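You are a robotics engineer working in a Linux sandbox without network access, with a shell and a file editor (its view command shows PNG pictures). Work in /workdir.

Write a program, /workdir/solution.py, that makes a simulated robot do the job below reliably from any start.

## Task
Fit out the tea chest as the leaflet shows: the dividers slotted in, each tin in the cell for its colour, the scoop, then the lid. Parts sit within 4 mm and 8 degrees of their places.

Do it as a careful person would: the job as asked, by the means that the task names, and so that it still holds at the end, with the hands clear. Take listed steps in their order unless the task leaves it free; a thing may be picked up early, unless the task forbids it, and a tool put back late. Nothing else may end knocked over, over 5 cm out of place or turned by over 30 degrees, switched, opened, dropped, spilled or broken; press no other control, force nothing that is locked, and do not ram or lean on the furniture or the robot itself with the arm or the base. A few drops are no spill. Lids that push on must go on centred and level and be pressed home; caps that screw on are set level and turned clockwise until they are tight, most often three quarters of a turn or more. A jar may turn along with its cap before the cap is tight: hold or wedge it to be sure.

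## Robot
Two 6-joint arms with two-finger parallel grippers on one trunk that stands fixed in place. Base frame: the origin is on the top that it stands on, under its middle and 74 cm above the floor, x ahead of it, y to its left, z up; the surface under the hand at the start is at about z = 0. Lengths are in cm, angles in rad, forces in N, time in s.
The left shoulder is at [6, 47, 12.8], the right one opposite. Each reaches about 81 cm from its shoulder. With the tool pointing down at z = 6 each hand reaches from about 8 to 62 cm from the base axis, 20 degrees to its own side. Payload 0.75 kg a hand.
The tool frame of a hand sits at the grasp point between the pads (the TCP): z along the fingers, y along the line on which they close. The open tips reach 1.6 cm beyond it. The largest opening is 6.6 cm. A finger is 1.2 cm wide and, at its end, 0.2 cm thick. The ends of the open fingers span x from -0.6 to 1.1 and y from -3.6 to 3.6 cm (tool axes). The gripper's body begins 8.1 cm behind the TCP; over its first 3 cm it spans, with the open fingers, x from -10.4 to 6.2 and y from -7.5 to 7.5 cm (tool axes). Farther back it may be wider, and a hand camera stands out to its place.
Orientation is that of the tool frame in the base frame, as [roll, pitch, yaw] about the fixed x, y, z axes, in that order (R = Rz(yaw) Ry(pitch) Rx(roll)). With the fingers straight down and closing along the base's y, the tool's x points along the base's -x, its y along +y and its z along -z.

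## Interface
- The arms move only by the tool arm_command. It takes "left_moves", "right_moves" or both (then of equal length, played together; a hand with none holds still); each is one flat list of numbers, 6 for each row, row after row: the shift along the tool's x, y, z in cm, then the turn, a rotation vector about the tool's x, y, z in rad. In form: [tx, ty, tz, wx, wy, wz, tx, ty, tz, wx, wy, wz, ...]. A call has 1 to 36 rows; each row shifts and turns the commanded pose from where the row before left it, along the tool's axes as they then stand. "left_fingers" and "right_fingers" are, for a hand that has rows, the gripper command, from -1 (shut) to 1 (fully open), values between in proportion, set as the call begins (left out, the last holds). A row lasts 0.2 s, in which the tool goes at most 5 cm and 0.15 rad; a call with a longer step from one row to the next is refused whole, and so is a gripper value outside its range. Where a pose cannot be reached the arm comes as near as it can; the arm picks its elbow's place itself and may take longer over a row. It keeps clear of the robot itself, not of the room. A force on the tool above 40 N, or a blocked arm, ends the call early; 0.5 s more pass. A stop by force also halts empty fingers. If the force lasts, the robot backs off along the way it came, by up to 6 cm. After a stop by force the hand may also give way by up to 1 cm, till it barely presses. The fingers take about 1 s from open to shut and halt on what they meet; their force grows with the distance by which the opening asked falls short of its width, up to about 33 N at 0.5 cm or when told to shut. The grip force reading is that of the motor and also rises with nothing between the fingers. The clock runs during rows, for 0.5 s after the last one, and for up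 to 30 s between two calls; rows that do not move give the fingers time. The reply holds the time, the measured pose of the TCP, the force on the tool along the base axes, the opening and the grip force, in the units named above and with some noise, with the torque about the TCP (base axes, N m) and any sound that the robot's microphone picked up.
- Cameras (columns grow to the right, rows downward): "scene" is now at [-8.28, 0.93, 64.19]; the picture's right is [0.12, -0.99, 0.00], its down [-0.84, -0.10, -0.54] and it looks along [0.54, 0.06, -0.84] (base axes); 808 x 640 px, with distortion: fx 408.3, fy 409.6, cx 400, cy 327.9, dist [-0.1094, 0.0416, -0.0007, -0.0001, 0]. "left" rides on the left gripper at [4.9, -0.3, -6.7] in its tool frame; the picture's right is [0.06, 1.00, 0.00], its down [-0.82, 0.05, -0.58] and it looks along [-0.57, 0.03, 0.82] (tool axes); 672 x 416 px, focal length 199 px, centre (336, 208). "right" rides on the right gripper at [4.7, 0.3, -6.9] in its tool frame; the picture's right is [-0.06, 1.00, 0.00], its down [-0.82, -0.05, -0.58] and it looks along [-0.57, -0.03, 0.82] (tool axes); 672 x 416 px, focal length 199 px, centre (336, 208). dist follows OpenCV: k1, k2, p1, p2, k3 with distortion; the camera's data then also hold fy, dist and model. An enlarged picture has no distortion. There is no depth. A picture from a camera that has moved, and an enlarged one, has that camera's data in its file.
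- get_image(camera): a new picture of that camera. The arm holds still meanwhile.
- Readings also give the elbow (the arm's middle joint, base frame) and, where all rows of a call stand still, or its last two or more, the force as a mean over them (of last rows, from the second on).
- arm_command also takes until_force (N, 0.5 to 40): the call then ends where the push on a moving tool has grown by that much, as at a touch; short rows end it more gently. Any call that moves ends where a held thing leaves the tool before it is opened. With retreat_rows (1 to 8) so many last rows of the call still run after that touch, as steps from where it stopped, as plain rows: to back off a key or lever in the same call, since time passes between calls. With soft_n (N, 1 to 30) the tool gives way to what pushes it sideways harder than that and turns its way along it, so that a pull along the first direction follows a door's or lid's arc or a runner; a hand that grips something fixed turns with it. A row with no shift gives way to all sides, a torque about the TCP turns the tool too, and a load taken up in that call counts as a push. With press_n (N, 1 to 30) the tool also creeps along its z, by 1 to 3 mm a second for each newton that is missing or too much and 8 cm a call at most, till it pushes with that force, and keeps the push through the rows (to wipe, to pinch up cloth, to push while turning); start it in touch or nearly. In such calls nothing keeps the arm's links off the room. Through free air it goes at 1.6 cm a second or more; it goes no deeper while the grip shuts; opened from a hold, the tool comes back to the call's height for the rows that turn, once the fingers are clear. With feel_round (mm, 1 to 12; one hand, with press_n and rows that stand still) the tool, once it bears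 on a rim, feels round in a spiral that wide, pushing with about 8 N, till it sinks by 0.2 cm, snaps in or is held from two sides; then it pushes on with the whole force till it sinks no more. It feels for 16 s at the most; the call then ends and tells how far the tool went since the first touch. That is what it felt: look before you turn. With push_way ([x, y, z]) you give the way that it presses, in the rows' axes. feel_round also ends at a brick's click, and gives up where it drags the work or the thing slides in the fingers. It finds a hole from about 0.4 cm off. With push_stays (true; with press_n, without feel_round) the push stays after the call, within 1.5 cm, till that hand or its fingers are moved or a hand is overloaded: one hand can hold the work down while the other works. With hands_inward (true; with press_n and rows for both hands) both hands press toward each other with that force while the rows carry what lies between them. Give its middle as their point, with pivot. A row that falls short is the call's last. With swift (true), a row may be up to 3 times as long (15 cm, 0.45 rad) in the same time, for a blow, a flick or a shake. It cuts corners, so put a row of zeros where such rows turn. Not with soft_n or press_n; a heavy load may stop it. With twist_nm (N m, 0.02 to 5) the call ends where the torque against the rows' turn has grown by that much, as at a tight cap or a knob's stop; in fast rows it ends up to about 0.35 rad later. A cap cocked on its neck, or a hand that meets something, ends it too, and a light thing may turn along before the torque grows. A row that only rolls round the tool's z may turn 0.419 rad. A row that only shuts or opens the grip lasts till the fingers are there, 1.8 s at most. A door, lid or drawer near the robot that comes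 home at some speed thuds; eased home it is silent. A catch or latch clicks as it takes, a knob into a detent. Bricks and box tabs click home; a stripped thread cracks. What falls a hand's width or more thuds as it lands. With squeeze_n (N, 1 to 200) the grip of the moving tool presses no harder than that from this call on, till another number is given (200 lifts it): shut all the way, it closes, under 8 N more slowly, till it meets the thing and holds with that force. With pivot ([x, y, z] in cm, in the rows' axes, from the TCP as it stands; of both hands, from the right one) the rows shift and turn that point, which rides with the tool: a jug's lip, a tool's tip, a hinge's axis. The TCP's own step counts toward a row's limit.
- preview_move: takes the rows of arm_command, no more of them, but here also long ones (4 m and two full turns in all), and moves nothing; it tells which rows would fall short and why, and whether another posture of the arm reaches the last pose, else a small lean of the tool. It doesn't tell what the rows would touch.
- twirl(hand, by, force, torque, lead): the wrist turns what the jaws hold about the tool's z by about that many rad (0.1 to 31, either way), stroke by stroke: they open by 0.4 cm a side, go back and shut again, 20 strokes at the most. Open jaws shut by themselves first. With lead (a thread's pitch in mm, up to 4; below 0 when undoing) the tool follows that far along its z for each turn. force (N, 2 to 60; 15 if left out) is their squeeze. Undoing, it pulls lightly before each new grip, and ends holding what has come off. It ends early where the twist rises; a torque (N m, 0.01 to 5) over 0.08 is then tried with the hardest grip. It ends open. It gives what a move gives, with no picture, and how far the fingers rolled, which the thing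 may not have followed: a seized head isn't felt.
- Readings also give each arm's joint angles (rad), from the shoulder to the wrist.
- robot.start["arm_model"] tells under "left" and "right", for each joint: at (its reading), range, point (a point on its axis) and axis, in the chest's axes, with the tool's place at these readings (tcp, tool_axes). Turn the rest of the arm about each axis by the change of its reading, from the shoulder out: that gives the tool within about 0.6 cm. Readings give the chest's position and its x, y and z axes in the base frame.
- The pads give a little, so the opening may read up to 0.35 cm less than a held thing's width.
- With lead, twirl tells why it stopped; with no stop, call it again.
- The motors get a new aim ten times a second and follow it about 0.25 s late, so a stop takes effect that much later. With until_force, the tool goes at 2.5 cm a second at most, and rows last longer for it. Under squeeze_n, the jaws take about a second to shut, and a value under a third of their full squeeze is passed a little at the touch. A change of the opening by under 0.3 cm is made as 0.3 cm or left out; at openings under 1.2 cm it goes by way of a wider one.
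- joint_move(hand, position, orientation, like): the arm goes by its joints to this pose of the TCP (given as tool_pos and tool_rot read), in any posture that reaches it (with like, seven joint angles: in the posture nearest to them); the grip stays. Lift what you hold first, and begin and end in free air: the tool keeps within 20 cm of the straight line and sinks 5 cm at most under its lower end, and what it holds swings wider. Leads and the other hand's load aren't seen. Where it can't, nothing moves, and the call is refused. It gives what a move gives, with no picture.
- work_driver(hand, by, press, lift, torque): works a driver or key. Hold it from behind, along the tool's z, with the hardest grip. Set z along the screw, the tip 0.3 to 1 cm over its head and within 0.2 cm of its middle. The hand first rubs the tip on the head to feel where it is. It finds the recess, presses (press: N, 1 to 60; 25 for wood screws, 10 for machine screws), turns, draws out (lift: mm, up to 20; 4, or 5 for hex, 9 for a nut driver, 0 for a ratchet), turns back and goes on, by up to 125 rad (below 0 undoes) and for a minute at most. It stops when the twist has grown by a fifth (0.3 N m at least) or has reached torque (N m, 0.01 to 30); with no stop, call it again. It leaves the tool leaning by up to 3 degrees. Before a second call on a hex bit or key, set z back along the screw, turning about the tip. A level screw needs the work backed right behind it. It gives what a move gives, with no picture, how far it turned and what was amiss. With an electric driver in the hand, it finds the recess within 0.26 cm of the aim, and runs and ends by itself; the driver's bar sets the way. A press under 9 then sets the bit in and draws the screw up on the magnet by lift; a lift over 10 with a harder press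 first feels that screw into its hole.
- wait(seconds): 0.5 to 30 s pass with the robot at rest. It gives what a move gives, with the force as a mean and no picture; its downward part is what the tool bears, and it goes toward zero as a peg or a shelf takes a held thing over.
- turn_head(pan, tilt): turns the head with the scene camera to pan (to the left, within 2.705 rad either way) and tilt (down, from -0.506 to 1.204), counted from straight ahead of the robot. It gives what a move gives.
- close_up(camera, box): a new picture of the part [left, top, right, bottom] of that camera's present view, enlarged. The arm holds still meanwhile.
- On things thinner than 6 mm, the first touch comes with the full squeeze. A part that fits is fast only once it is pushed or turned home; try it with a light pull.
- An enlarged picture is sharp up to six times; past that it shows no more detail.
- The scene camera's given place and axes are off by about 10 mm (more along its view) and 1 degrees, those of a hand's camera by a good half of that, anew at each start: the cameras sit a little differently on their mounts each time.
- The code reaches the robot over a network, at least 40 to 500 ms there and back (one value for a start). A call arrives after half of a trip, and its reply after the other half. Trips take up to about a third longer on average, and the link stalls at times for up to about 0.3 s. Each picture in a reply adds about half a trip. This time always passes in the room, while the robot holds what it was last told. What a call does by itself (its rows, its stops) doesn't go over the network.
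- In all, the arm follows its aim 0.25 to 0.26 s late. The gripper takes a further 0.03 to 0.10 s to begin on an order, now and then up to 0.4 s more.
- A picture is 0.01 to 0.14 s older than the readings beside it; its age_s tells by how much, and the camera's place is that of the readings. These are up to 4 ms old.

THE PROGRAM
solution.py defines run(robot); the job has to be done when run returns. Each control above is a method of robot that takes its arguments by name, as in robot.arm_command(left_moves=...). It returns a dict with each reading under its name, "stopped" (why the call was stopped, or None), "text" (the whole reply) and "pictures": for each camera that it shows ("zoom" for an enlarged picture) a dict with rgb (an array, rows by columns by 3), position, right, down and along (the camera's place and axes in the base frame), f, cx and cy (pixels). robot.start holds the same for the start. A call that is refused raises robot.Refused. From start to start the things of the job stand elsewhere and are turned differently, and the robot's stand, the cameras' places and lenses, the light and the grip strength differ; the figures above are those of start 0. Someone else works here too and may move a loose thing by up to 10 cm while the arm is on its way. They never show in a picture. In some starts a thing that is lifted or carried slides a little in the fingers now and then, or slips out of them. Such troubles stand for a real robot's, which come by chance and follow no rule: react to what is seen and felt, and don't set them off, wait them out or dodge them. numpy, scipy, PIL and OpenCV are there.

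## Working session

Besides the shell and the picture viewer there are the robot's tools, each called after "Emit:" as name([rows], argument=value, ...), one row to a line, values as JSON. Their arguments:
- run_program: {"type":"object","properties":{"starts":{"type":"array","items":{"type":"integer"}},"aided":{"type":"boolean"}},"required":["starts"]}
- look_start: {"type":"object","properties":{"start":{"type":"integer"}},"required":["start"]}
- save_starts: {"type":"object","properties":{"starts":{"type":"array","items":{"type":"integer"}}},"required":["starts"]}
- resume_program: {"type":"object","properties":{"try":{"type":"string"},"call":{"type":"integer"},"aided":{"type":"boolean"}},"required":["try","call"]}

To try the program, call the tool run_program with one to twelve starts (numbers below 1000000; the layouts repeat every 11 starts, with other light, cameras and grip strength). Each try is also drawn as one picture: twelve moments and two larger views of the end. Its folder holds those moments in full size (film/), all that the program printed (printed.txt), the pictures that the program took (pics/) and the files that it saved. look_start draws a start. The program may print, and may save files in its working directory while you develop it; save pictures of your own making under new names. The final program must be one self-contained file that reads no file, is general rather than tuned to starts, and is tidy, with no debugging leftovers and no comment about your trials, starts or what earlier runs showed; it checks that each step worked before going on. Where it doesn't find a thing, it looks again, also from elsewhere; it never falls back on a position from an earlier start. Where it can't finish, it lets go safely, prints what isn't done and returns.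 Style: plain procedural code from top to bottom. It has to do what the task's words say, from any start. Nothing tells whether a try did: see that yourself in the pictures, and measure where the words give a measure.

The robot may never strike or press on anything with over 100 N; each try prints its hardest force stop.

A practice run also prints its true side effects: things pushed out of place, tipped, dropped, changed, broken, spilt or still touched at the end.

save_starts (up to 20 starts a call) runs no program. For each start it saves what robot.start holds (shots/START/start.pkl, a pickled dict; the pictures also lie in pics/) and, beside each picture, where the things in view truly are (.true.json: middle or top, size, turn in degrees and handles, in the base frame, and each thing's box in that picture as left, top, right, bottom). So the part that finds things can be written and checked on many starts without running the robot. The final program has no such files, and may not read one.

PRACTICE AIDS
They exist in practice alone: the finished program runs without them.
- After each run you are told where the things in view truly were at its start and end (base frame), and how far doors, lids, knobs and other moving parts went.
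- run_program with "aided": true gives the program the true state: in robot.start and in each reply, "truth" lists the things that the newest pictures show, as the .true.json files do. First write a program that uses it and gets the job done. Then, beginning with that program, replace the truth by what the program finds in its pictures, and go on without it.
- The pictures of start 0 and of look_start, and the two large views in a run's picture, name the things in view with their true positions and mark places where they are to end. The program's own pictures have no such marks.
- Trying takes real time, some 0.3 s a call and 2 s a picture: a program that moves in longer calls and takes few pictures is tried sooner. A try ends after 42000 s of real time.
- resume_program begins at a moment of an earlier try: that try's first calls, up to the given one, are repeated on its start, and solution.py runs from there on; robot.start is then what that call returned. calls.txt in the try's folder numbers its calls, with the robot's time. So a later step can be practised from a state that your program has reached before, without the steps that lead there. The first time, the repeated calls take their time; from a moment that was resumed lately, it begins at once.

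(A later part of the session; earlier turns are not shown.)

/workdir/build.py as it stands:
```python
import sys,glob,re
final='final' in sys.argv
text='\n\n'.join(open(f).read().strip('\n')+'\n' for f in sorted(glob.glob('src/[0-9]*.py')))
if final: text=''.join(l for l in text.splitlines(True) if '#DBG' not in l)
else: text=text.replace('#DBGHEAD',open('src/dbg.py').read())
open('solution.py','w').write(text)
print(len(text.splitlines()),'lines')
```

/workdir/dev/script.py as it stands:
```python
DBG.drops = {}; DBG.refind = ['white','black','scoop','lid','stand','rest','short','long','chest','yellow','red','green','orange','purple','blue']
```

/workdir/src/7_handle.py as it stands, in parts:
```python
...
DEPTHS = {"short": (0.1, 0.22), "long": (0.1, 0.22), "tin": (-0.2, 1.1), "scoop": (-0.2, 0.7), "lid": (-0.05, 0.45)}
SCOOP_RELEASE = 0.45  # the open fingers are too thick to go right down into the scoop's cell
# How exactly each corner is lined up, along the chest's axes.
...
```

```bash
cd /workdir && cat src/9_run.py && cat src/1_base.py
```

```text
# ---------------------------------------------------------------- the job

def holder(world, part):
    return next((arm for arm in world.arms if arm.held is part), None)


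def in_chest(world, part, pose):
    """Whether the part reaches down into the chest at this pose."""
    if world.chest.pose is None:
        return False
    return (np.abs(apply(inv(world.chest.pose), corners_of(part, pose))) < [6, 13.8, RIM]).all(1).any()


def back_away(world):
    """Draws the hands clear and parks them after a failed step; notes what they no longer hold."""
    reply = world.robot.wait(seconds=2)
    for arm in world.arms:
        note(arm, reply, arm.command)
        dbg('  back away', arm.name, arm.gap, arm.held and arm.held.name)  #DBG
        if arm.held is not None and not holds(arm):
            print("the %s has slipped out of the fingers" % arm.held.name)
            arm.held = None
    for arm in sorted(world.arms, key=lambda arm: arm.held is not None):
        hand, other = hand_pose(arm, arm.aim), hand_pose(other_arm(world, arm))
        height = apply(hand, carried_points(arm))[:, 2].min()
        if norm((hand - other)[:3, 3]) < 12:
            slide(arm, hand @ at(z=-5), 1.0)
        elif arm.held is not None and in_chest(world, arm.held, held_pose(arm)):
            draw_out(world, arm)
        elif height < 6.5:
            slide(arm, backed_off(hand, 6.5 - height), 0.4)
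        park(world, [arm])


def put(world, part, seat, may_wait):
    """Brings one part to its seat in the chest, and tries again whenever a step fails.

    Gives False if the part may wait and lies so awkwardly that others had better go first.
    """
    world.tries, failed, move = 0, False, None
    for attempt in range(12):
        try:
            if failed:
                back_away(world)
            in_rack = part.base is not None and part.base is not world.chest and world.tries < 3
            view = take_stock(world, [part.base if in_rack else part] if failed else [])
            if failed: dbg_truth(world, part)  #DBG
            failed = False
            if attempt == 0 and world.waiting is None:
                world.before = view.picture
                for other in world.parts:
                    other.was = other.pose
            if world.chest.pose is None:
                raise Trouble("the chest is not to be seen")
            if holder(world, part) is None:
                if part.base is world.chest and norm((part.seat - seat)[:3, 3]) < 0.1:
                    return True
                if may_wait and world.tries > 2 and (part.pose is None or neighbour(world, part) is not world.chest):
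                    return False
                if part.pose is None:
                    raise Trouble("the %s is not to be seen" % part.name)
                t0 = time.process_time()  #DBG
                move = plan(world, part, seat)
                dbg('PLAN', part.name, move.picker.name, 'HANDOVER' * (move.picker is not move.placer), 'cost %.2f' % move.cost, 'hold', dbg_pose(move.grasp.hold), move.grasp.opening, 'to', dbg_pose(move.spot), '%.1fs' % (time.process_time() - t0))  #DBG
                if move.placer is None:
                    drag(world, move.picker, part, move.grasp, move.spot)
                    continue
                pick(world, move.picker, part, move.grasp)
            if holder(world, part) is not move.placer:
                hand_over(world, move)
            if move.base is None:
                set_down(world, move.placer, move.spot)
            else:
                insert(world, move.placer, move.spot)
                if norm((move.spot - seat)[:3, 3]) < 0.1:
                    return True
        except (Trouble, world.robot.Refused) as trouble:
            print("trying again:", trouble)
            dbg('TROUBLE', trouble)  #DBG
            world.tries, failed = world.tries + 1, True
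            if world.tries == 7:
                break
            if world.tries == 5 and DBG.drops: break  #DBG
    raise Trouble("the %s could not be put in its place" % part.name)


def prepare(world):
    """Calibrates the arms against the chest and finds all parts."""
    if world.calibrated: return  #DBG
    for arm in world.arms:
        glide(arm, arm.q)  # rows count from the commanded pose, which is not known till then
    for _ in range(3):
        try:
            world.calibrated = False
            survey(world, [world.chest])
            if world.chest.pose is None:
                raise Trouble("the chest is not to be seen")
            calibrate(world)
            survey(world, [part for part in world.parts if part.base is None and part is not world.chest])
            return
        except (Trouble, world.robot.Refused) as trouble:
            print("trying again:", trouble)
    raise Trouble("the arms could not be calibrated against the chest")


def give_up(world):
    """Sets down what a hand still holds on a free patch of the table, and parks the arms."""
    for arm in world.arms:
        lie = None if arm.held is None else levelled(arm.held, downward(0, 0, 0) @ arm.grip)
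        for spot in [] if lie is None else free_spots(world, arm.held, at(*-lie[:2, 3]) @ lie):
            q = joints_for(arm, spot @ inv(arm.grip), bend=0.6)
            if q is not None and room_for(world, arm, q, OPEN)[1] > 1:
                set_down(world, arm, spot)
                break
    park(world, world.arms)


def run(robot):
    world = new_world(robot)
    world, first = dbg_resume(robot, world)  #DBG
    steps = [(part, at(0, y, FLOOR)) for part, y in zip(world.shorts, GROOVES)]
    steps.append((world.long, at(0, LONG_SEAT, FLOOR, np.pi / 2)))
    steps += [(tin, at(*CELLS[tin.colour], FLOOR)) for tin in world.tins]
    steps += [(world.scoop, at(0, SCOOP_SEAT, FLOOR)), (world.lid, at(0, 0, RIM))]
    steps = steps[first:]  #DBG
    try:
        prepare(world)
        while steps:
            dbg_refind(world)  #DBG
            dbg_save(world, 15 - len(steps))  #DBG
            part, seat = steps[0]
            alike = sum(other.kind == part.kind for other, _ in steps[1:])
            if put(world, part, seat, alike > 0 and world.waiting is None):
                world.waiting = None if world.waiting is part else world.waiting
            else:
                world.waiting = part
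                steps.insert(alike + 1, (part, seat))
                dbg('TROUBLE postponed', part.name)  #DBG
            steps.pop(0)
        park(world, world.arms)
    except (Trouble, robot.Refused) as trouble:
        print("giving up:", trouble)
        print("not in place:", ", ".join(part.name for part, _ in steps) or "nothing")
        try:
            back_away(world)
            give_up(world)
        except (Trouble, robot.Refused) as trouble:
            print("the hands could not be cleared:", trouble)
real_new_world = new_world; new_world = lambda robot: real_new_world(robot) if robot.start['time_s'] < 1 else None  #DBG
"""Fits out the tea chest: dividers, tins, scoop and lid.

The scene camera finds the parts. Each arm is calibrated against the chest, and every grasp and
insertion is steered by fitting the edges of simple solid models to the pictures.
Lengths are in cm, angles in rad, and poses are 4 x 4 matrices in the base frame.
"""
from types import SimpleNamespace

import cv2
import numpy as np
from scipy.optimize import least_squares
from scipy.spatial.transform import Rotation
#DBGHEAD


class Trouble(Exception):
    """A step did not work out."""


# ---------------------------------------------------------------- geometry

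def rot(turn):
    return cv2.Rodrigues(np.array(turn, float))[0]


def turn_of(matrix):
    return cv2.Rodrigues(np.ascontiguousarray(matrix[:3, :3]))[0].ravel()


def frame(axes, origin):
    pose = np.eye(4)
    pose[:3, :3], pose[:3, 3] = axes, origin
    return pose


def at(x=0.0, y=0.0, z=0.0, yaw=0.0):
    return frame(rot([0, 0, yaw]), [x, y, z])


def on_table(pose):
    return at(*pose[:2, 3], 0, np.arctan2(pose[1, 0], pose[0, 0]))


def inv(pose):
    return frame(pose[:3, :3].T, -pose[:3, :3].T @ pose[:3, 3])


def apply(pose, points):
    return np.asarray(points, float) @ pose[:3, :3].T + pose[:3, 3]


def twist(change):
    """The pose for a shift (first three numbers) and a turn (last three)."""
    return frame(rot(change[3:]), change[:3])


def change_of(pose):
    return np.r_[pose[:3, 3], turn_of(pose)]


def norm(vectors):
    vectors = np.asarray(vectors)
    return np.sqrt(np.einsum("...i,...i", vectors, vectors))


def unit(vectors):
    return vectors / np.maximum(norm(vectors)[..., None], 1e-9)


def grid(*axes):
    return np.stack(np.meshgrid(*axes, indexing="ij"), -1).reshape(-1, len(axes)).astype(float)


def downward(x, y, z, yaw=0.0, lean=0.0):
    """A tool pose with the fingers down, leaning away from the camera's side by lean."""
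    return frame(rot([0, 0, yaw]) @ rot([0, np.pi - lean, 0]), [x, y, z])


# ---------------------------------------------------------------- the parts

# Colours are brightness, red less green and blue less green, as logarithms, against the table's.
COLOURS = {
    "table": (0, 0, 0), "wood": (0.1, 0.25, -0.48), "brown": (-0.6, 0.42, -0.27),
    "black": (-0.9, 0, 0), "green": (-0.3, -0.45, -0.43), "red": (-0.44, 0.92, -0.09),
    "yellow": (0.06, 0.16, -1.07), "blue": (-0.17, -0.32, 0.42), "white": (0.5, 0, 0),
    "purple": (-0.15, 0.3, 0.46), "orange": (-0.1, 0.6, -0.68),
}
# Places in the chest, as on the leaflet: x to its back, y to its left, z up from its underside.
FLOOR, RIM = 1.0, 5.0
GROOVES = (7.8, 2.6, -2.6, -7.8)
CELLS = {
    "yellow": (2.6, -5.2), "red": (2.6, 0), "green": (2.6, 5.2), "black": (2.6, 10.42),
    "orange": (-2.6, -5.2), "purple": (-2.6, 0), "white": (-2.6, 5.2), "blue": (-2.6, 10.42),
}
LONG_SEAT, SCOOP_SEAT = 2.2, -10.42
STAND_SLOTS = (6.6, 2.2, -2.2, -6.6)


def box(x, y, z):
    return "box", np.sort([x, y, z]).T.astype(float)


def cylinder(x, y, radius, z):
    return "cylinder", box((x - radius, x + radius), (y - radius, y + radius), z)[1]


def hollow(x, y, radius, z):
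    """A cylinder that stands for a dark hole: its faces count as turned away from the light."""
    return "hollow", cylinder(x, y, radius, z)[1]


def chest_solids():
    solids = [box((-6.1, 6.1), (-13.9, 13.9), (0.25, FLOOR)), box((-5.02, 5.02), (-13.22, -12.82), (FLOOR, RIM))]
    for side in (1, -1):
        solids += [box((-6, 6), (side * 13.22, side * 13.8), (FLOOR, RIM)),
                   box((side * 5.42, side * 6), (-13.22, 13.22), (FLOOR, RIM))]
        solids += [cylinder(side * 5.0, end * 12.78, 0.35, (RIM, 5.75)) for end in (1, -1)]
        for half, z in ((0.25, (FLOOR, RIM - 0.2)), (0.375, (RIM - 0.2, RIM))):
            spans = zip([13.22] + [y - half for y in GROOVES], [y + half for y in GROOVES] + [-13.22])
            solids += [box((side * 5.02, side * 5.42), span, z) for span in spans]
            solids.append(box((side * half, side * 5.02), (12.82, 13.22), z))
    return solids


def solids_of(kind):
    """Each part's origin is under its middle; a divider's or the scoop's length is along x."""
    if kind == "chest":
        return chest_solids()
    if kind == "stand":
        rails = [box((-3.5, 3.5), (y + side * 0.25, y + side * 0.85), (1.2, 2.4))
                 for y in STAND_SLOTS for side in (1, -1)]
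        return [box((-4, 4), (-8.5, 8.5), (0, 1.2))] + rails
    if kind == "rest":
        rails = [box((-6, 6), (side * 0.25, side * 0.85), (1.08, 2.28)) for side in (1, -1)]
        return [box((-7.05, 7.05), (-2.42, 2.42), (0, 1.08))] + rails
    if kind == "short":
        ears = [box((side * 0.25, side * 5.35), (-0.2, 0.2), (1.7, 3.4)) for side in (1, -1)]
        return [box((-5.35, 5.35), (-0.2, 0.2), (0, 1.7))] + ears
    if kind == "long":
        notches = [y - LONG_SEAT for y in GROOVES]
        spans = zip([10.95] + [x - 0.24 for x in notches], [x + 0.24 for x in notches] + [-10.95])
        return [box((-10.95, 10.95), (-0.2, 0.2), (1.75, 3.4))] + [box(x, (-0.2, 0.2), (0, 1.75)) for x in spans]
    if kind == "tin":
        return [cylinder(0, 0, 2.21, (0.08, 6.12))]
    if kind == "scoop":
        bowl = [cylinder(2.65, 0, 1.67, (0.05, 1.95)), hollow(2.65, 0, 1.4, (1.5, 1.951))]
        return bowl + [box((-4.28, 1.1), (-0.66, 0.66), (0.08, 1.75))]
    walls = [box((side * 5.4, side * 6), (-13.8, 13.8), (0, 2.85)) for side in (1, -1)]
    ends = [box((-5.4, 5.4), (side * 13.2, side * 13.8), (0, 2.85)) for side in (1, -1)]
    knob = [cylinder(0, 0, 0.6, (2.85, 3.7)), cylinder(0, 0, 1.18, (3.7, 5.2))]
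    return walls + ends + [box((-5.4, 5.4), (-1, 1), (2.45, 2.85))] + knob


def new_part(name, kind, colour="wood", solids=None):
    """base is what the part stands in, if anything, and seat its pose there; askew: it lies on other things."""
    solids = solids or solids_of(kind)
    corners = np.vstack([bounds for _, bounds in solids])
    return SimpleNamespace(name=name, kind=kind, colour=colour, solids=solids, pose=None, base=None, seat=None,
                           askew=False, was=None, bounds=np.array([corners.min(0), corners.max(0)]))


def posed(part, pose):
    return SimpleNamespace(**{**vars(part), "pose": pose})


def distance(part, points):
    """Signed distance of each point from the part's surface."""
    local = apply(inv(part.pose), points)
    nearest = np.full(len(local), 1e3)
    for shape, (low, high) in part.solids:
        offset, half = np.abs(local - (low + high) / 2), (high - low) / 2
        if shape != "box":
            offset, half = np.c_[norm(offset[:, :2]), offset[:, 2]], half[1:]
        beyond = offset - half
        nearest = np.minimum(nearest, norm(np.maximum(beyond, 0)) + np.minimum(beyond.max(1), 0))
    return nearest


def corners_of(part, pose):
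    return apply(pose, grid(*part.bounds.T))


def middle_of(part, pose):
    """The pose of the part's middle."""
    return pose @ at(*part.bounds.mean(0))


def surface_of(part, spacing):
    """Evenly spread points on the part's surface, and the normals there (its own frame)."""
    part, counts = posed(part, at()), np.ceil(np.ptp(part.bounds, axis=0) / spacing / 2) + 1
    points = part.bounds.mean(0) + spacing * grid(*[np.arange(-count, count) + 0.5 for count in counts])
    points = points[np.abs(distance(part, points) - 0.01) < spacing / 2]
    gaps = distance(part, points)
    normals = unit(np.stack([distance(part, points + 0.01 * way) - gaps for way in np.eye(3)], 1))
    return points - normals * gaps[:, None], normals


def levelled(part, pose):
    """The nearest pose in which the part lies flat on the table."""
    up = pose[2, :3] * (np.abs(pose[2, :3]) == np.abs(pose[2, :3]).max())
    if part.kind == "tin" and abs(pose[2, 2]) < 0.7:
        up = pose[2, :3] * [1, 1, 0]
    middle, up = middle_of(part, pose)[:3, 3], unit(up)
    height = 2.21 if part.kind == "tin" and up[2] == 0 else np.abs(up) @ np.ptp(part.bounds, axis=0) / 2
    tilt = np.cross(pose[:3, :3] @ up, [0, 0, 1])
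    axes = rot(unit(tilt) * np.arcsin(norm(tilt))) @ pose[:3, :3]
    return frame(axes, [*middle[:2], height]) @ inv(middle_of(part, at()))


def finger_points(gap, side, heights):
    """Corners of a wedge-shaped finger's cross-sections at these heights over its tip (tool frame)."""
    return np.array([[front * (0.475 + 0.29 * d), side * (gap / 2 + out), 1.6 - d]
                     for d in heights for front in (1, -1) for out in (0.061 * d, 0.15 + 0.254 * d)])


def finger_hulls(gap):
    """Convex pieces that together cover both fingers (tool frame)."""
    hulls = []
    for side in (1, -1):
        knuckle = grid((-2.4, 2.6), side * (gap / 2 + np.array([0.5, 3.4])), (-4.9, -8.5))
        hulls += [finger_points(gap, side, (0, 6.5)), np.vstack([finger_points(gap, side, (4.2,)), knuckle])]
    return hulls


def hand_shapes(gap):
    """Convex pieces that together cover a whole hand (tool frame)."""
    return finger_hulls(gap) + [grid((-3.5, 3.5), (-8, 8), (-8, -12)), grid((-11, 0), (-4, 4), (-8, -18)),
                                grid((0, 6.4), (-2, 2), (-5.3, -11))]


def hand_part(gap):
    """A hand as something to keep clear of."""
    pieces = [finger_points(gap, side, (height, height + 1.4)) for side in (1, -1) for height in (0, 1.4, 2.8)]
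    pieces += hand_shapes(gap)[1:2] + hand_shapes(gap)[3:]
    solids = [box(*zip(piece.min(0), piece.max(0))) for piece in pieces]
    return new_part("hand", "hand", "black", solids + [cylinder(0, 0, 5, (-26, -8.1))])
```

```bash
cd /workdir && sed -i 's/^SCOOP_RELEASE = 0.45/SCOOP_RELEASE = 0.75/' src/7_handle.py && echo "DBG.drops = {}" > dev/script.py && python3 build.py && grep -n "SCOOP_RELEASE =" solution.py && cat src/dbg.py | head -110
```

```text
2390 lines
1897:SCOOP_RELEASE = 0.75  # the open fingers are too thick to go right down into the scoop's cell
import pickle, time, os, zlib, warnings; warnings.simplefilter('ignore', UserWarning)
np.set_printoptions(precision=2, suppress=True, linewidth=200)
DBG = SimpleNamespace(n=0, last=None, save=True, robot=None, t=0.0, keep=[])
DBG.save = 'runs' in os.getcwd(); DBG.log = open('log.txt', 'w') if DBG.save else None
def dbg(*a): print('%5.0f' % DBG.t, *a, file=DBG.log, flush=True)
def dbg_draw(views, found):
    out = []; k = 0
    for e in views:
        im = e.picture.rgb.copy(); b = e.picture.blind > 0
        im[b] = im[b] * 0.7 + np.array([0, 0, 45])
        for q, g in zip(e.pixels, found[k:]): cv2.circle(im, (int(q[0] * 16), int(q[1] * 16)), 15, (0, 255, 0) if g else (255, 0, 0), -1, cv2.LINE_AA, 4)
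        k += len(e.pixels); out.append(im)
    h = max(i.shape[0] for i in out)
    return np.hstack([np.pad(i, ((0, h - i.shape[0]), (0, 0), (0, 0))) for i in out])
def dbg_fit(moving, views, found, change):
    DBG.n += 1; DBG.last = dbg_draw(views, found); name = moving[0].name.replace(' ', '_')
    if DBG.save:
        cv2.imwrite('f%03d_%s.jpg' % (DBG.n, name), DBG.last[..., ::-1], [1, 88])
        dbg('   fit', DBG.n, name, 'q %.2f n %d' % (np.mean(found), len(found)), change[:3], np.degrees(change[3:]))
def dbg_pose(T):
    e = np.degrees(Rotation.from_matrix(T[:3, :3]).as_euler('xyz'))
    return '(%.2f %.2f %.2f | %.1f %.1f %.1f)' % (*T[:3, 3], *e)
def dbg_save(world, k):
    DBG.k = k
    if k > DBG.stop: raise Trouble('debug stop')
    robot = world.robot; t = robot.wait(seconds=0.5)['time_s']
    for o in [world] + world.arms: o.robot = None
    pickle.dump((world, k, t), open('state%02d.pkl' % k, 'wb'))
    for o in [world] + world.arms: o.robot = robot
def dbg_resume(robot, fresh):
    dbg_script(robot)
    if robot.start['time_s'] < 1: return fresh, 0
    world, k, t = pickle.load(open('/workdir/resume.pkl', 'rb'))
    for o in [world] + world.arms: o.robot = robot
    for p in world.parts:
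        f = new_part(p.name, p.kind, p.colour); p.solids, p.bounds = f.solids, f.bounds
        for key, v in vars(f).items(): vars(p).setdefault(key, v)
    return world, k
def dbg_keep(pictures, moving, still, about, doubt, spreads):
    if not DBG.save: return
    ps = [dict(key=int(p.rgb.astype(int).sum()), pose=p.pose, focal=p.focal, centre=p.centre, blind=zlib.compress(p.blind.tobytes(), 1)) for p in pictures]
    slim = lambda parts: [(p.name, p.kind, p.colour, p.pose) for p in parts]
    with open('fits.pkl', 'ab') as f: pickle.dump((DBG.n + 1, ps, slim(moving), slim(still), about, doubt, spreads), f)

def dbg_truth(world, part):
    r = world.robot.get_image(camera='scene')
    for t in r.get('truth') or []:
        if all(w in t['name'] for w in part.name.split()) and (part.pose is None or part.kind != 'short' or norm(middle_of(part, part.pose)[:3, 3] - t['centre']) < 3): dbg('  TRUTH', t['name'], t['centre'], t.get('yaw'), t.get('tilt'))

DBG.skew = np.eye(4); DBG.blind = 0; DBG.drops = {}; DBG.stop = 99; DBG.case = 0; DBG.k = 0
def dbg_script(robot):
    DBG.rng = np.random.default_rng(int(robot.start['pictures']['scene']['rgb'].astype(int).sum()) if robot.start['time_s'] < 1 else 0)
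    exec(open('/workdir/dev/script.py').read(), dict(DBG=DBG, np=np, rng=DBG.rng)); dbg('DROPS', DBG.drops)
def dbg_drop(world, arm, seat, phase):
    if DBG.drops.get(DBG.k) != phase: return
    DBG.drops[DBG.k] = None; part = arm.held; rng = DBG.rng
    if phase == 'travel':
        goal = at(z=FREE[part.kind] + 1.5 - seat[2, 3]) @ world.chest.pose @ seat @ inv(arm.grip)
        a, b = raised(arm, arm.q, SAFE_LEVEL), raised(arm, need_joints(arm, goal), SAFE_LEVEL); path = eased(arm, a, b)
        i = int(len(path) * rng.uniform(0.15, 0.8)); follow(arm, eased(arm, arm.q, a) + path[:i]); rest = path[i:i + 3]
    else: rest = [arm.aim]
    if phase != 'mouth' and rng.random() < 0.6:
        q = joints_for(arm, hand_pose(arm, arm.aim) @ twist(np.r_[0, 0, 0, rng.normal(size=3) * 0.12]), arm.aim)
        if q is not None: follow(arm, [q]); rest = [r + q - rest[0] for r in rest]
    follow(arm, rest, arm.gap + 1.0); set_fingers(arm, 0)
    raise Trouble('scripted drop of the %s in %s' % (part.name, phase))
def dbg_case(world, view, part, evidence, guesses, score):
    DBG.case += 1
    if not DBG.save: return
    robot = world.robot; truth = [t for t in robot.get_image(camera='scene').get('truth') or [] if all(w in t['name'] for w in part.name.split())]
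    for o in [world] + world.arms: o.robot = None
    slim = SimpleNamespace(**{**vars(view), 'zoom': None}); DBG.blob = pickle.dumps((world, slim, part, truth))
    for o in [world] + world.arms: o.robot = robot
    pickle.dump((DBG.blob, None), open('case%02d.pkl' % DBG.case, 'wb'))
    dbg('CASE', DBG.case, part.name, [(dbg_pose(middle_of(part, g)), round(float(score(g)), 2)) for g in guesses[:1]])
def dbg_case_end(world, pictures, part, quality):
    if not DBG.save: return
    pickle.dump((DBG.blob, pictures, part.pose, world.chest.pose), open('case%02d.pkl' % DBG.case, 'wb'))

def dbg_tins(world, label):
    T = {t['name']: t for t in world.robot.get_image(camera='scene').get('truth') or []}
    c = T.get('tea chest')
    if c is None: return
    out = []
    for n, t in T.items():
        col = n.split()[0]; want = CELLS.get(col) if 'tin' in n else (0, SCOOP_SEAT) if 'scoop' in n else None
        if want is None: continue
        e = np.array(t['centre'][:2]) - c['centre'][:2] - want
        if norm(e) < 1.5: out.append('%s %.1f %.1f' % (col[:3] if 'tin' in n else 'SCOOP', *e))
    dbg('TINS', label, c['centre'][:2], c['yaw'], ' | '.join(out))

DBG.refind = []
def dbg_refind(world):
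    for name in DBG.refind:
        part = next(p for p in world.parts if name in p.name); keep = [dict(vars(o)) for o in world.parts]
        world.before = whole_view(world).picture; world.tries = 1
        for o in world.parts: o.was = o.pose
        take_stock(world, [part])
        d = part.pose is None or inv(middle_of(part, part.was)) @ middle_of(part, part.pose)
        dbg('REFIND', name, 'LOST' if part.pose is None else '%.1f yaw %.0f up %.2f' % (norm(d[:3, 3]), np.degrees(np.arctan2(d[1, 0], d[0, 0])) * (part.kind != 'tin'), part.pose[2, 2]), 'ASKEW' * bool(part.askew), part.base.name if part.base else '')
        for o, k in zip(world.parts, keep): vars(o).update(k)
    DBG.refind = []
```

Emit:
run_program(starts=[67,69,70], aided=true)

```text
start 67: the program ran to its end; ended at 883 s after 736 calls; force stops 0; side effects: none; picture: runs/040_start67/film.png
truly, at the start (base frame, cm): short divider middle [43.9, -25.1, 2.9], turned 5.0 degrees; short divider middle [44.2, -29.5, 2.9], turned 5.0 degrees; short divider middle [44.6, -33.9, 2.9], turned 5.0 degrees; short divider middle [44.9, -38.3, 2.9], turned 5.0 degrees; long divider middle [43.9, -4.4, 2.9], turned -84.0 degrees; black tea tin middle [22.5, 29.0, 3.1], turned 178.0 degrees; green tea tin middle [52.5, 17.2, 3.1], turned -175.0 degrees; red tea tin middle [32.5, 22.8, 3.1], turned 126.0 degrees; yellow tea tin middle [16.2, -6.9, 3.1], turned 7.0 degrees; blue tea tin middle [49.4, 26.1, 3.1], turned -155.0 degrees; white tea tin middle [31.6, 40.7, 3.1], turned 4.0 degrees; purple tea tin middle [18.7, 12.5, 3.1], turned 138.0 degrees; orange tea tin middle [41.4, 15.0, 3.1], turned 81.0 degrees; tea scoop middle [44.4, -19.0, 1.0], turned -90.0 degrees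; chest lid middle [21.7, -31.4, 2.7], turned 168.0 degrees; tea chest middle [30.5, -5.0, 3.0], turned -90.0 degrees
truly, at the end (base frame, cm): short divider middle [30.6, 2.8, 2.7], turned 0.0 degrees; short divider middle [30.6, -2.4, 2.7], turned 0.0 degrees; short divider middle [30.6, -7.6, 2.7], turned 0.0 degrees; short divider middle [30.6, -12.8, 2.7], turned 0.0 degrees; long divider middle [30.6, -2.8, 2.7], turned -90.0 degrees; black tea tin middle [33.3, 5.5, 4.1], turned 178.0 degrees; green tea tin middle [33.3, 0.3, 4.1], turned -129.0 degrees; red tea tin middle [33.1, -5.0, 4.1], turned 126.0 degrees; yellow tea tin middle [33.2, -10.2, 4.1], turned -38.0 degrees; blue tea tin middle [27.9, 5.5, 4.1], turned -169.0 degrees; white tea tin middle [28.1, 0.2, 4.1], turned -31.0 degrees; purple tea tin middle [27.9, -5.0, 4.1], turned 169.0 degrees; orange tea tin middle [28.1, -10.0, 4.1], turned 87.0 degrees; tea scoop middle [30.7, -15.5, 2.0], turned -90.0 degrees; chest lid middle [30.6, -5.0, 7.7], turned -90.0 degrees; divider stand middle [44.4, -32.0, 1.2], turned -86.0 degrees
trying again: stopped in row 6 (left hand): the held thing left the tool; the commanded pose is now the measured one
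the orange tin has slipped out of the fingers

start 69: the program ran to its end; ended at 902 s after 725 calls; force stops 0; side effects: none; picture: runs/040_start69/film.png
truly, at the start (base frame, cm): short divider middle [47.9, -24.7, 2.9], turned -31.0 degrees; short divider middle [45.7, -28.5, 2.9], turned -31.0 degrees; short divider middle [43.4, -32.2, 2.9], turned -31.0 degrees; short divider middle [41.1, -36.0, 2.9], turned -31.0 degrees; long divider middle [44.3, -2.5, 2.9], turned -110.0 degrees; black tea tin middle [41.0, 33.8, 3.1], turned -142.0 degrees; green tea tin middle [20.3, 33.1, 3.1], turned -126.0 degrees; red tea tin middle [28.6, 36.2, 3.1], turned 77.0 degrees; yellow tea tin middle [10.1, 19.6, 3.1], turned 44.0 degrees; blue tea tin middle [24.6, 15.2, 3.1], turned -36.0 degrees; white tea tin middle [35.2, 23.4, 3.1], turned -37.0 degrees; purple tea tin middle [36.9, 14.9, 3.1], turned 13.0 degrees; orange tea tin middle [10.3, 7.4, 3.1], turned 148.0 degrees; tea scoop middle [16.6, -9.4, 1.0], turned -152.0 degrees; chest lid middle [24.9, -38.5, 2.7], turned -73.0 degrees; tea chest middle [30.5, -5.0, 3.0], turned -90.0 degrees
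truly, at the end (base frame, cm): short divider middle [30.6, -12.9, 2.7], turned 0.0 degrees; short divider middle [30.6, -7.7, 2.7], turned 0.0 degrees; short divider middle [30.6, -2.5, 2.7], turned 0.0 degrees; short divider middle [30.5, 2.7, 2.7], turned 0.0 degrees; long divider middle [30.6, -2.9, 2.7], turned -90.0 degrees; black tea tin middle [33.1, 5.5, 4.1], turned -169.0 degrees; green tea tin middle [33.3, 0.1, 4.1], turned -124.0 degrees; red tea tin middle [33.2, -4.9, 4.1], turned 60.0 degrees; yellow tea tin middle [33.1, -10.1, 4.1], turned 74.0 degrees; blue tea tin middle [27.9, 5.5, 4.1], turned -21.0 degrees; white tea tin middle [27.9, 0.1, 4.1], turned -34.0 degrees; purple tea tin middle [27.9, -5.0, 4.1], turned 13.0 degrees; orange tea tin middle [28.1, -10.2, 4.1], turned 58.0 degrees; tea scoop middle [30.6, -15.5, 2.0], turned -91.0 degrees; chest lid middle [30.5, -5.0, 7.7], turned -90.0 degrees; divider stand middle [44.4, -30.4, 1.2], turned -123.0 degrees

start 70: the program ran to its end; ended at 1242 s after 927 calls; force stops 0; side effects: none; picture: runs/040_start70/film.png
truly, at the start (base frame, cm): short divider middle [44.5, -9.8, 2.9], turned 2.0 degrees; short divider middle [44.6, -14.2, 2.9], turned 2.0 degrees; short divider middle [44.8, -18.6, 2.9], turned 2.0 degrees; short divider middle [44.9, -23.0, 2.9], turned 2.0 degrees; long divider middle [45.2, 5.0, 2.9], turned -103.0 degrees; black tea tin middle [45.8, 48.1, 3.1], turned 53.0 degrees; green tea tin middle [42.2, 33.8, 3.1], turned 172.0 degrees; red tea tin middle [20.1, 29.6, 3.1], turned -162.0 degrees; yellow tea tin middle [10.5, 15.9, 3.1], turned -111.0 degrees; blue tea tin middle [25.3, 42.3, 3.1], turned -167.0 degrees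; white tea tin middle [56.2, 40.6, 3.1], turned -136.0 degrees; purple tea tin middle [36.2, 56.2, 3.1], turned 127.0 degrees; orange tea tin middle [32.7, 34.3, 3.1], turned 109.0 degrees; tea scoop middle [43.9, -36.0, 1.0], turned -139.0 degrees; chest lid middle [26.2, -20.6, 2.7], turned -108.0 degrees; tea chest middle [30.5, 10.0, 3.0], turned -90.0 degrees
truly, at the end (base frame, cm): short divider middle [30.5, 17.8, 2.7], turned 0.0 degrees; short divider middle [30.6, 12.6, 2.7], turned 0.0 degrees; short divider middle [30.6, 7.4, 2.7], turned -180.0 degrees; short divider middle [30.6, 2.2, 2.7], turned 0.0 degrees; long divider middle [30.6, 12.2, 2.7], turned -90.0 degrees; black tea tin middle [33.1, 20.6, 4.1], turned 12.0 degrees; green tea tin middle [33.1, 15.2, 4.1], turned 144.0 degrees; red tea tin middle [33.3, 9.9, 4.1], turned -161.0 degrees; yellow tea tin middle [33.3, 4.8, 4.1], turned -63.0 degrees; blue tea tin middle [27.9, 20.6, 4.1], turned 163.0 degrees; white tea tin middle [27.9, 15.2, 4.1], turned -180.0 degrees; purple tea tin middle [27.9, 10.1, 4.1], turned 68.0 degrees; orange tea tin middle [28.0, 5.0, 4.1], turned 114.0 degrees; tea scoop middle [30.5, -0.4, 2.0], turned -90.0 degrees; chest lid middle [30.6, 10.0, 7.7], turned 90.0 degrees; lid middle [66.0, 62.0, 10.0], turned -78.0 degrees
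trying again: stopped (right hand): the held thing left the tool; the commanded pose is now the measured one
the short divider has slipped out of the fingers
```

```bash
cd /workdir && for s in 67 69 70; do echo == $s; grep -E "TINS (orange|lowered|opened|hand|scoop|lid)|TROUBLE" runs/040_start$s/log.txt | cut -c1-210; done
```

```text
== 67
  132 TROUBLE again short divider [-0.32 -0.01  0.56 -0.35  0.1  -0.17]
  575 TROUBLE stopped in row 6 (left hand): the held thing left the tool; the commanded pose is now the measured one
  632 TINS orange tin [30.6, -5.0] -90.0 bla 0.1 0.1 | gre 0.1 0.1 | red -0.1 0.0 | yel 0.0 0.0 | ora 0.1 0.1
  821 TINS lowered [30.6, -5.0] -90.0 bla 0.1 0.1 | gre 0.1 0.1 | red -0.1 0.0 | yel 0.0 0.0 | blu -0.1 0.1 | whi 0.1 0.0 | pur -0.1 0.0 | ora 0.1 0.1 | SCOOP 0.1 -0.1
  821 TINS hand (-1.86 -10.48 4.17 | 180.0 0.6 179.9) [-0.1, -0.6, 0.8]
  823 TINS opened [30.6, -5.0] -90.0 bla 0.1 0.1 | gre 0.1 0.1 | red -0.1 0.0 | yel 0.0 0.0 | blu -0.1 0.1 | whi 0.1 0.0 | pur -0.1 0.0 | ora 0.1 0.2 | SCOOP 0.1 -0.1
  823 TINS hand (-1.85 -10.61 3.99 | -179.8 0.9 179.7) [-0.5, -0.4, 0.2]
  828 TINS scoop [30.6, -5.0] -90.0 bla 0.1 0.1 | gre 0.1 0.1 | red -0.1 0.0 | yel 0.0 0.0 | blu -0.1 0.1 | whi 0.1 0.0 | pur -0.1 0.0 | ora 0.1 0.2 | SCOOP 0.1 -0.1
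  876 TINS lid [30.6, -5.0] -90.0 bla 0.1 0.1 | gre 0.1 0.1 | red -0.1 0.0 | yel 0.0 0.0 | blu -0.1 0.1 | whi 0.1 0.0 | pur -0.1 0.0 | ora 0.1 0.2 | SCOOP 0.1 -0.1
== 69
  339 TROUBLE again long divider [-0.13 -0.08 -0.04 -0.05 -0.08 -0.13]
  641 TINS orange tin [30.5, -5.0] -90.0 bla 0.0 0.1 | gre 0.2 -0.1 | red 0.1 0.1 | yel 0.0 0.1 | ora 0.2 0.0
  840 TINS lowered [30.5, -5.0] -90.0 bla 0.0 0.1 | gre 0.2 -0.1 | red 0.1 0.1 | yel 0.0 0.1 | blu -0.0 0.1 | whi -0.0 -0.1 | pur -0.0 0.0 | ora 0.2 0.0 | SCOOP 0.2 -0.1
  840 TINS hand (-2.01 -10.45 4.80 | 179.8 -2.6 -0.9) [0.5, -0.3, 1.9]
  841 TINS opened [30.5, -5.0] -90.0 bla 0.0 0.1 | gre 0.2 -0.1 | red 0.1 0.1 | yel 0.0 0.1 | blu -0.0 0.1 | whi -0.0 -0.1 | pur -0.0 0.0 | ora 0.2 0.0 | SCOOP 0.1 -0.1
  841 TINS hand (-2.09 -10.43 4.75 | 179.9 -2.2 -0.6) [-0.3, 0.3, 0.6]
  846 TINS scoop [30.5, -5.0] -90.0 bla 0.0 0.1 | gre 0.2 -0.1 | red 0.1 0.1 | yel 0.0 0.1 | blu -0.0 0.1 | whi -0.0 -0.1 | pur -0.0 0.0 | ora 0.2 0.0 | SCOOP 0.1 -0.1
  895 TINS lid [30.5, -5.0] -90.0 bla 0.0 0.1 | gre 0.2 -0.1 | red 0.1 0.1 | yel 0.0 0.1 | blu -0.0 0.1 | whi -0.0 -0.1 | pur -0.0 0.0 | ora 0.2 0.0 | SCOOP 0.1 -0.1
== 70
  382 TROUBLE stopped (right hand): the held thing left the tool; the commanded pose is now the measured one
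  941 TINS orange tin [30.5, 10.1] -90.0 bla 0.0 0.1 | gre 0.0 -0.1 | red 0.1 -0.2 | yel 0.1 0.0 | ora -0.0 -0.1
 1162 TINS lowered [30.5, 10.1] -90.0 bla 0.0 0.1 | gre 0.0 -0.1 | red 0.1 -0.2 | yel 0.1 0.0 | blu -0.0 0.1 | whi -0.0 -0.1 | pur -0.0 0.0 | ora -0.0 -0.1 | SCOOP 0.1 -0.1
 1162 TINS hand (-2.07 -10.48 4.21 | -180.0 -0.0 -179.7) [-0.1, 0.8, 0.7]
 1164 TINS opened [30.5, 10.1] -90.0 bla 0.0 0.1 | gre 0.0 -0.1 | red 0.1 -0.2 | yel 0.1 0.0 | blu -0.0 0.1 | whi -0.0 -0.1 | pur -0.0 0.0 | ora 0.1 0.1 | SCOOP 0.0 -0.1
 1164 TINS hand (-2.08 -10.50 4.18 | -179.9 0.0 -179.7) [-0.5, -0.5, 1.4]
 1169 TINS scoop [30.5, 10.1] -90.0 bla 0.0 0.1 | gre 0.0 -0.1 | red 0.1 -0.2 | yel 0.1 0.0 | blu -0.0 0.1 | whi -0.0 -0.1 | pur -0.0 0.0 | ora 0.1 0.1 | SCOOP 0.0 -0.1
 1232 TINS lid [30.5, 10.1] -90.0 bla 0.0 0.1 | gre 0.0 -0.1 | red 0.2 -0.2 | yel 0.2 -0.1 | blu -0.0 0.1 | whi -0.0 -0.1 | pur -0.0 0.0 | ora 0.1 0.1 | SCOOP 0.0 -0.1
```

```bash
cd /workdir && python3 build.py final && python3 dev/lint.py; awk 'length>120' solution.py | wc -l; grep -n -i -E "dbg|debug|pickle|open\(|truth|import " solution.py; wc -l solution.py; cp solution.py final_041.py; rm -rf src_041; cp -r src src_041
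```

```text
2233 lines
unused local candidates score
0
7:from types import SimpleNamespace
9:import cv2
10:import numpy as np
11:from scipy.optimize import least_squares
12:from scipy.spatial.transform import Rotation
2233 solution.py
```

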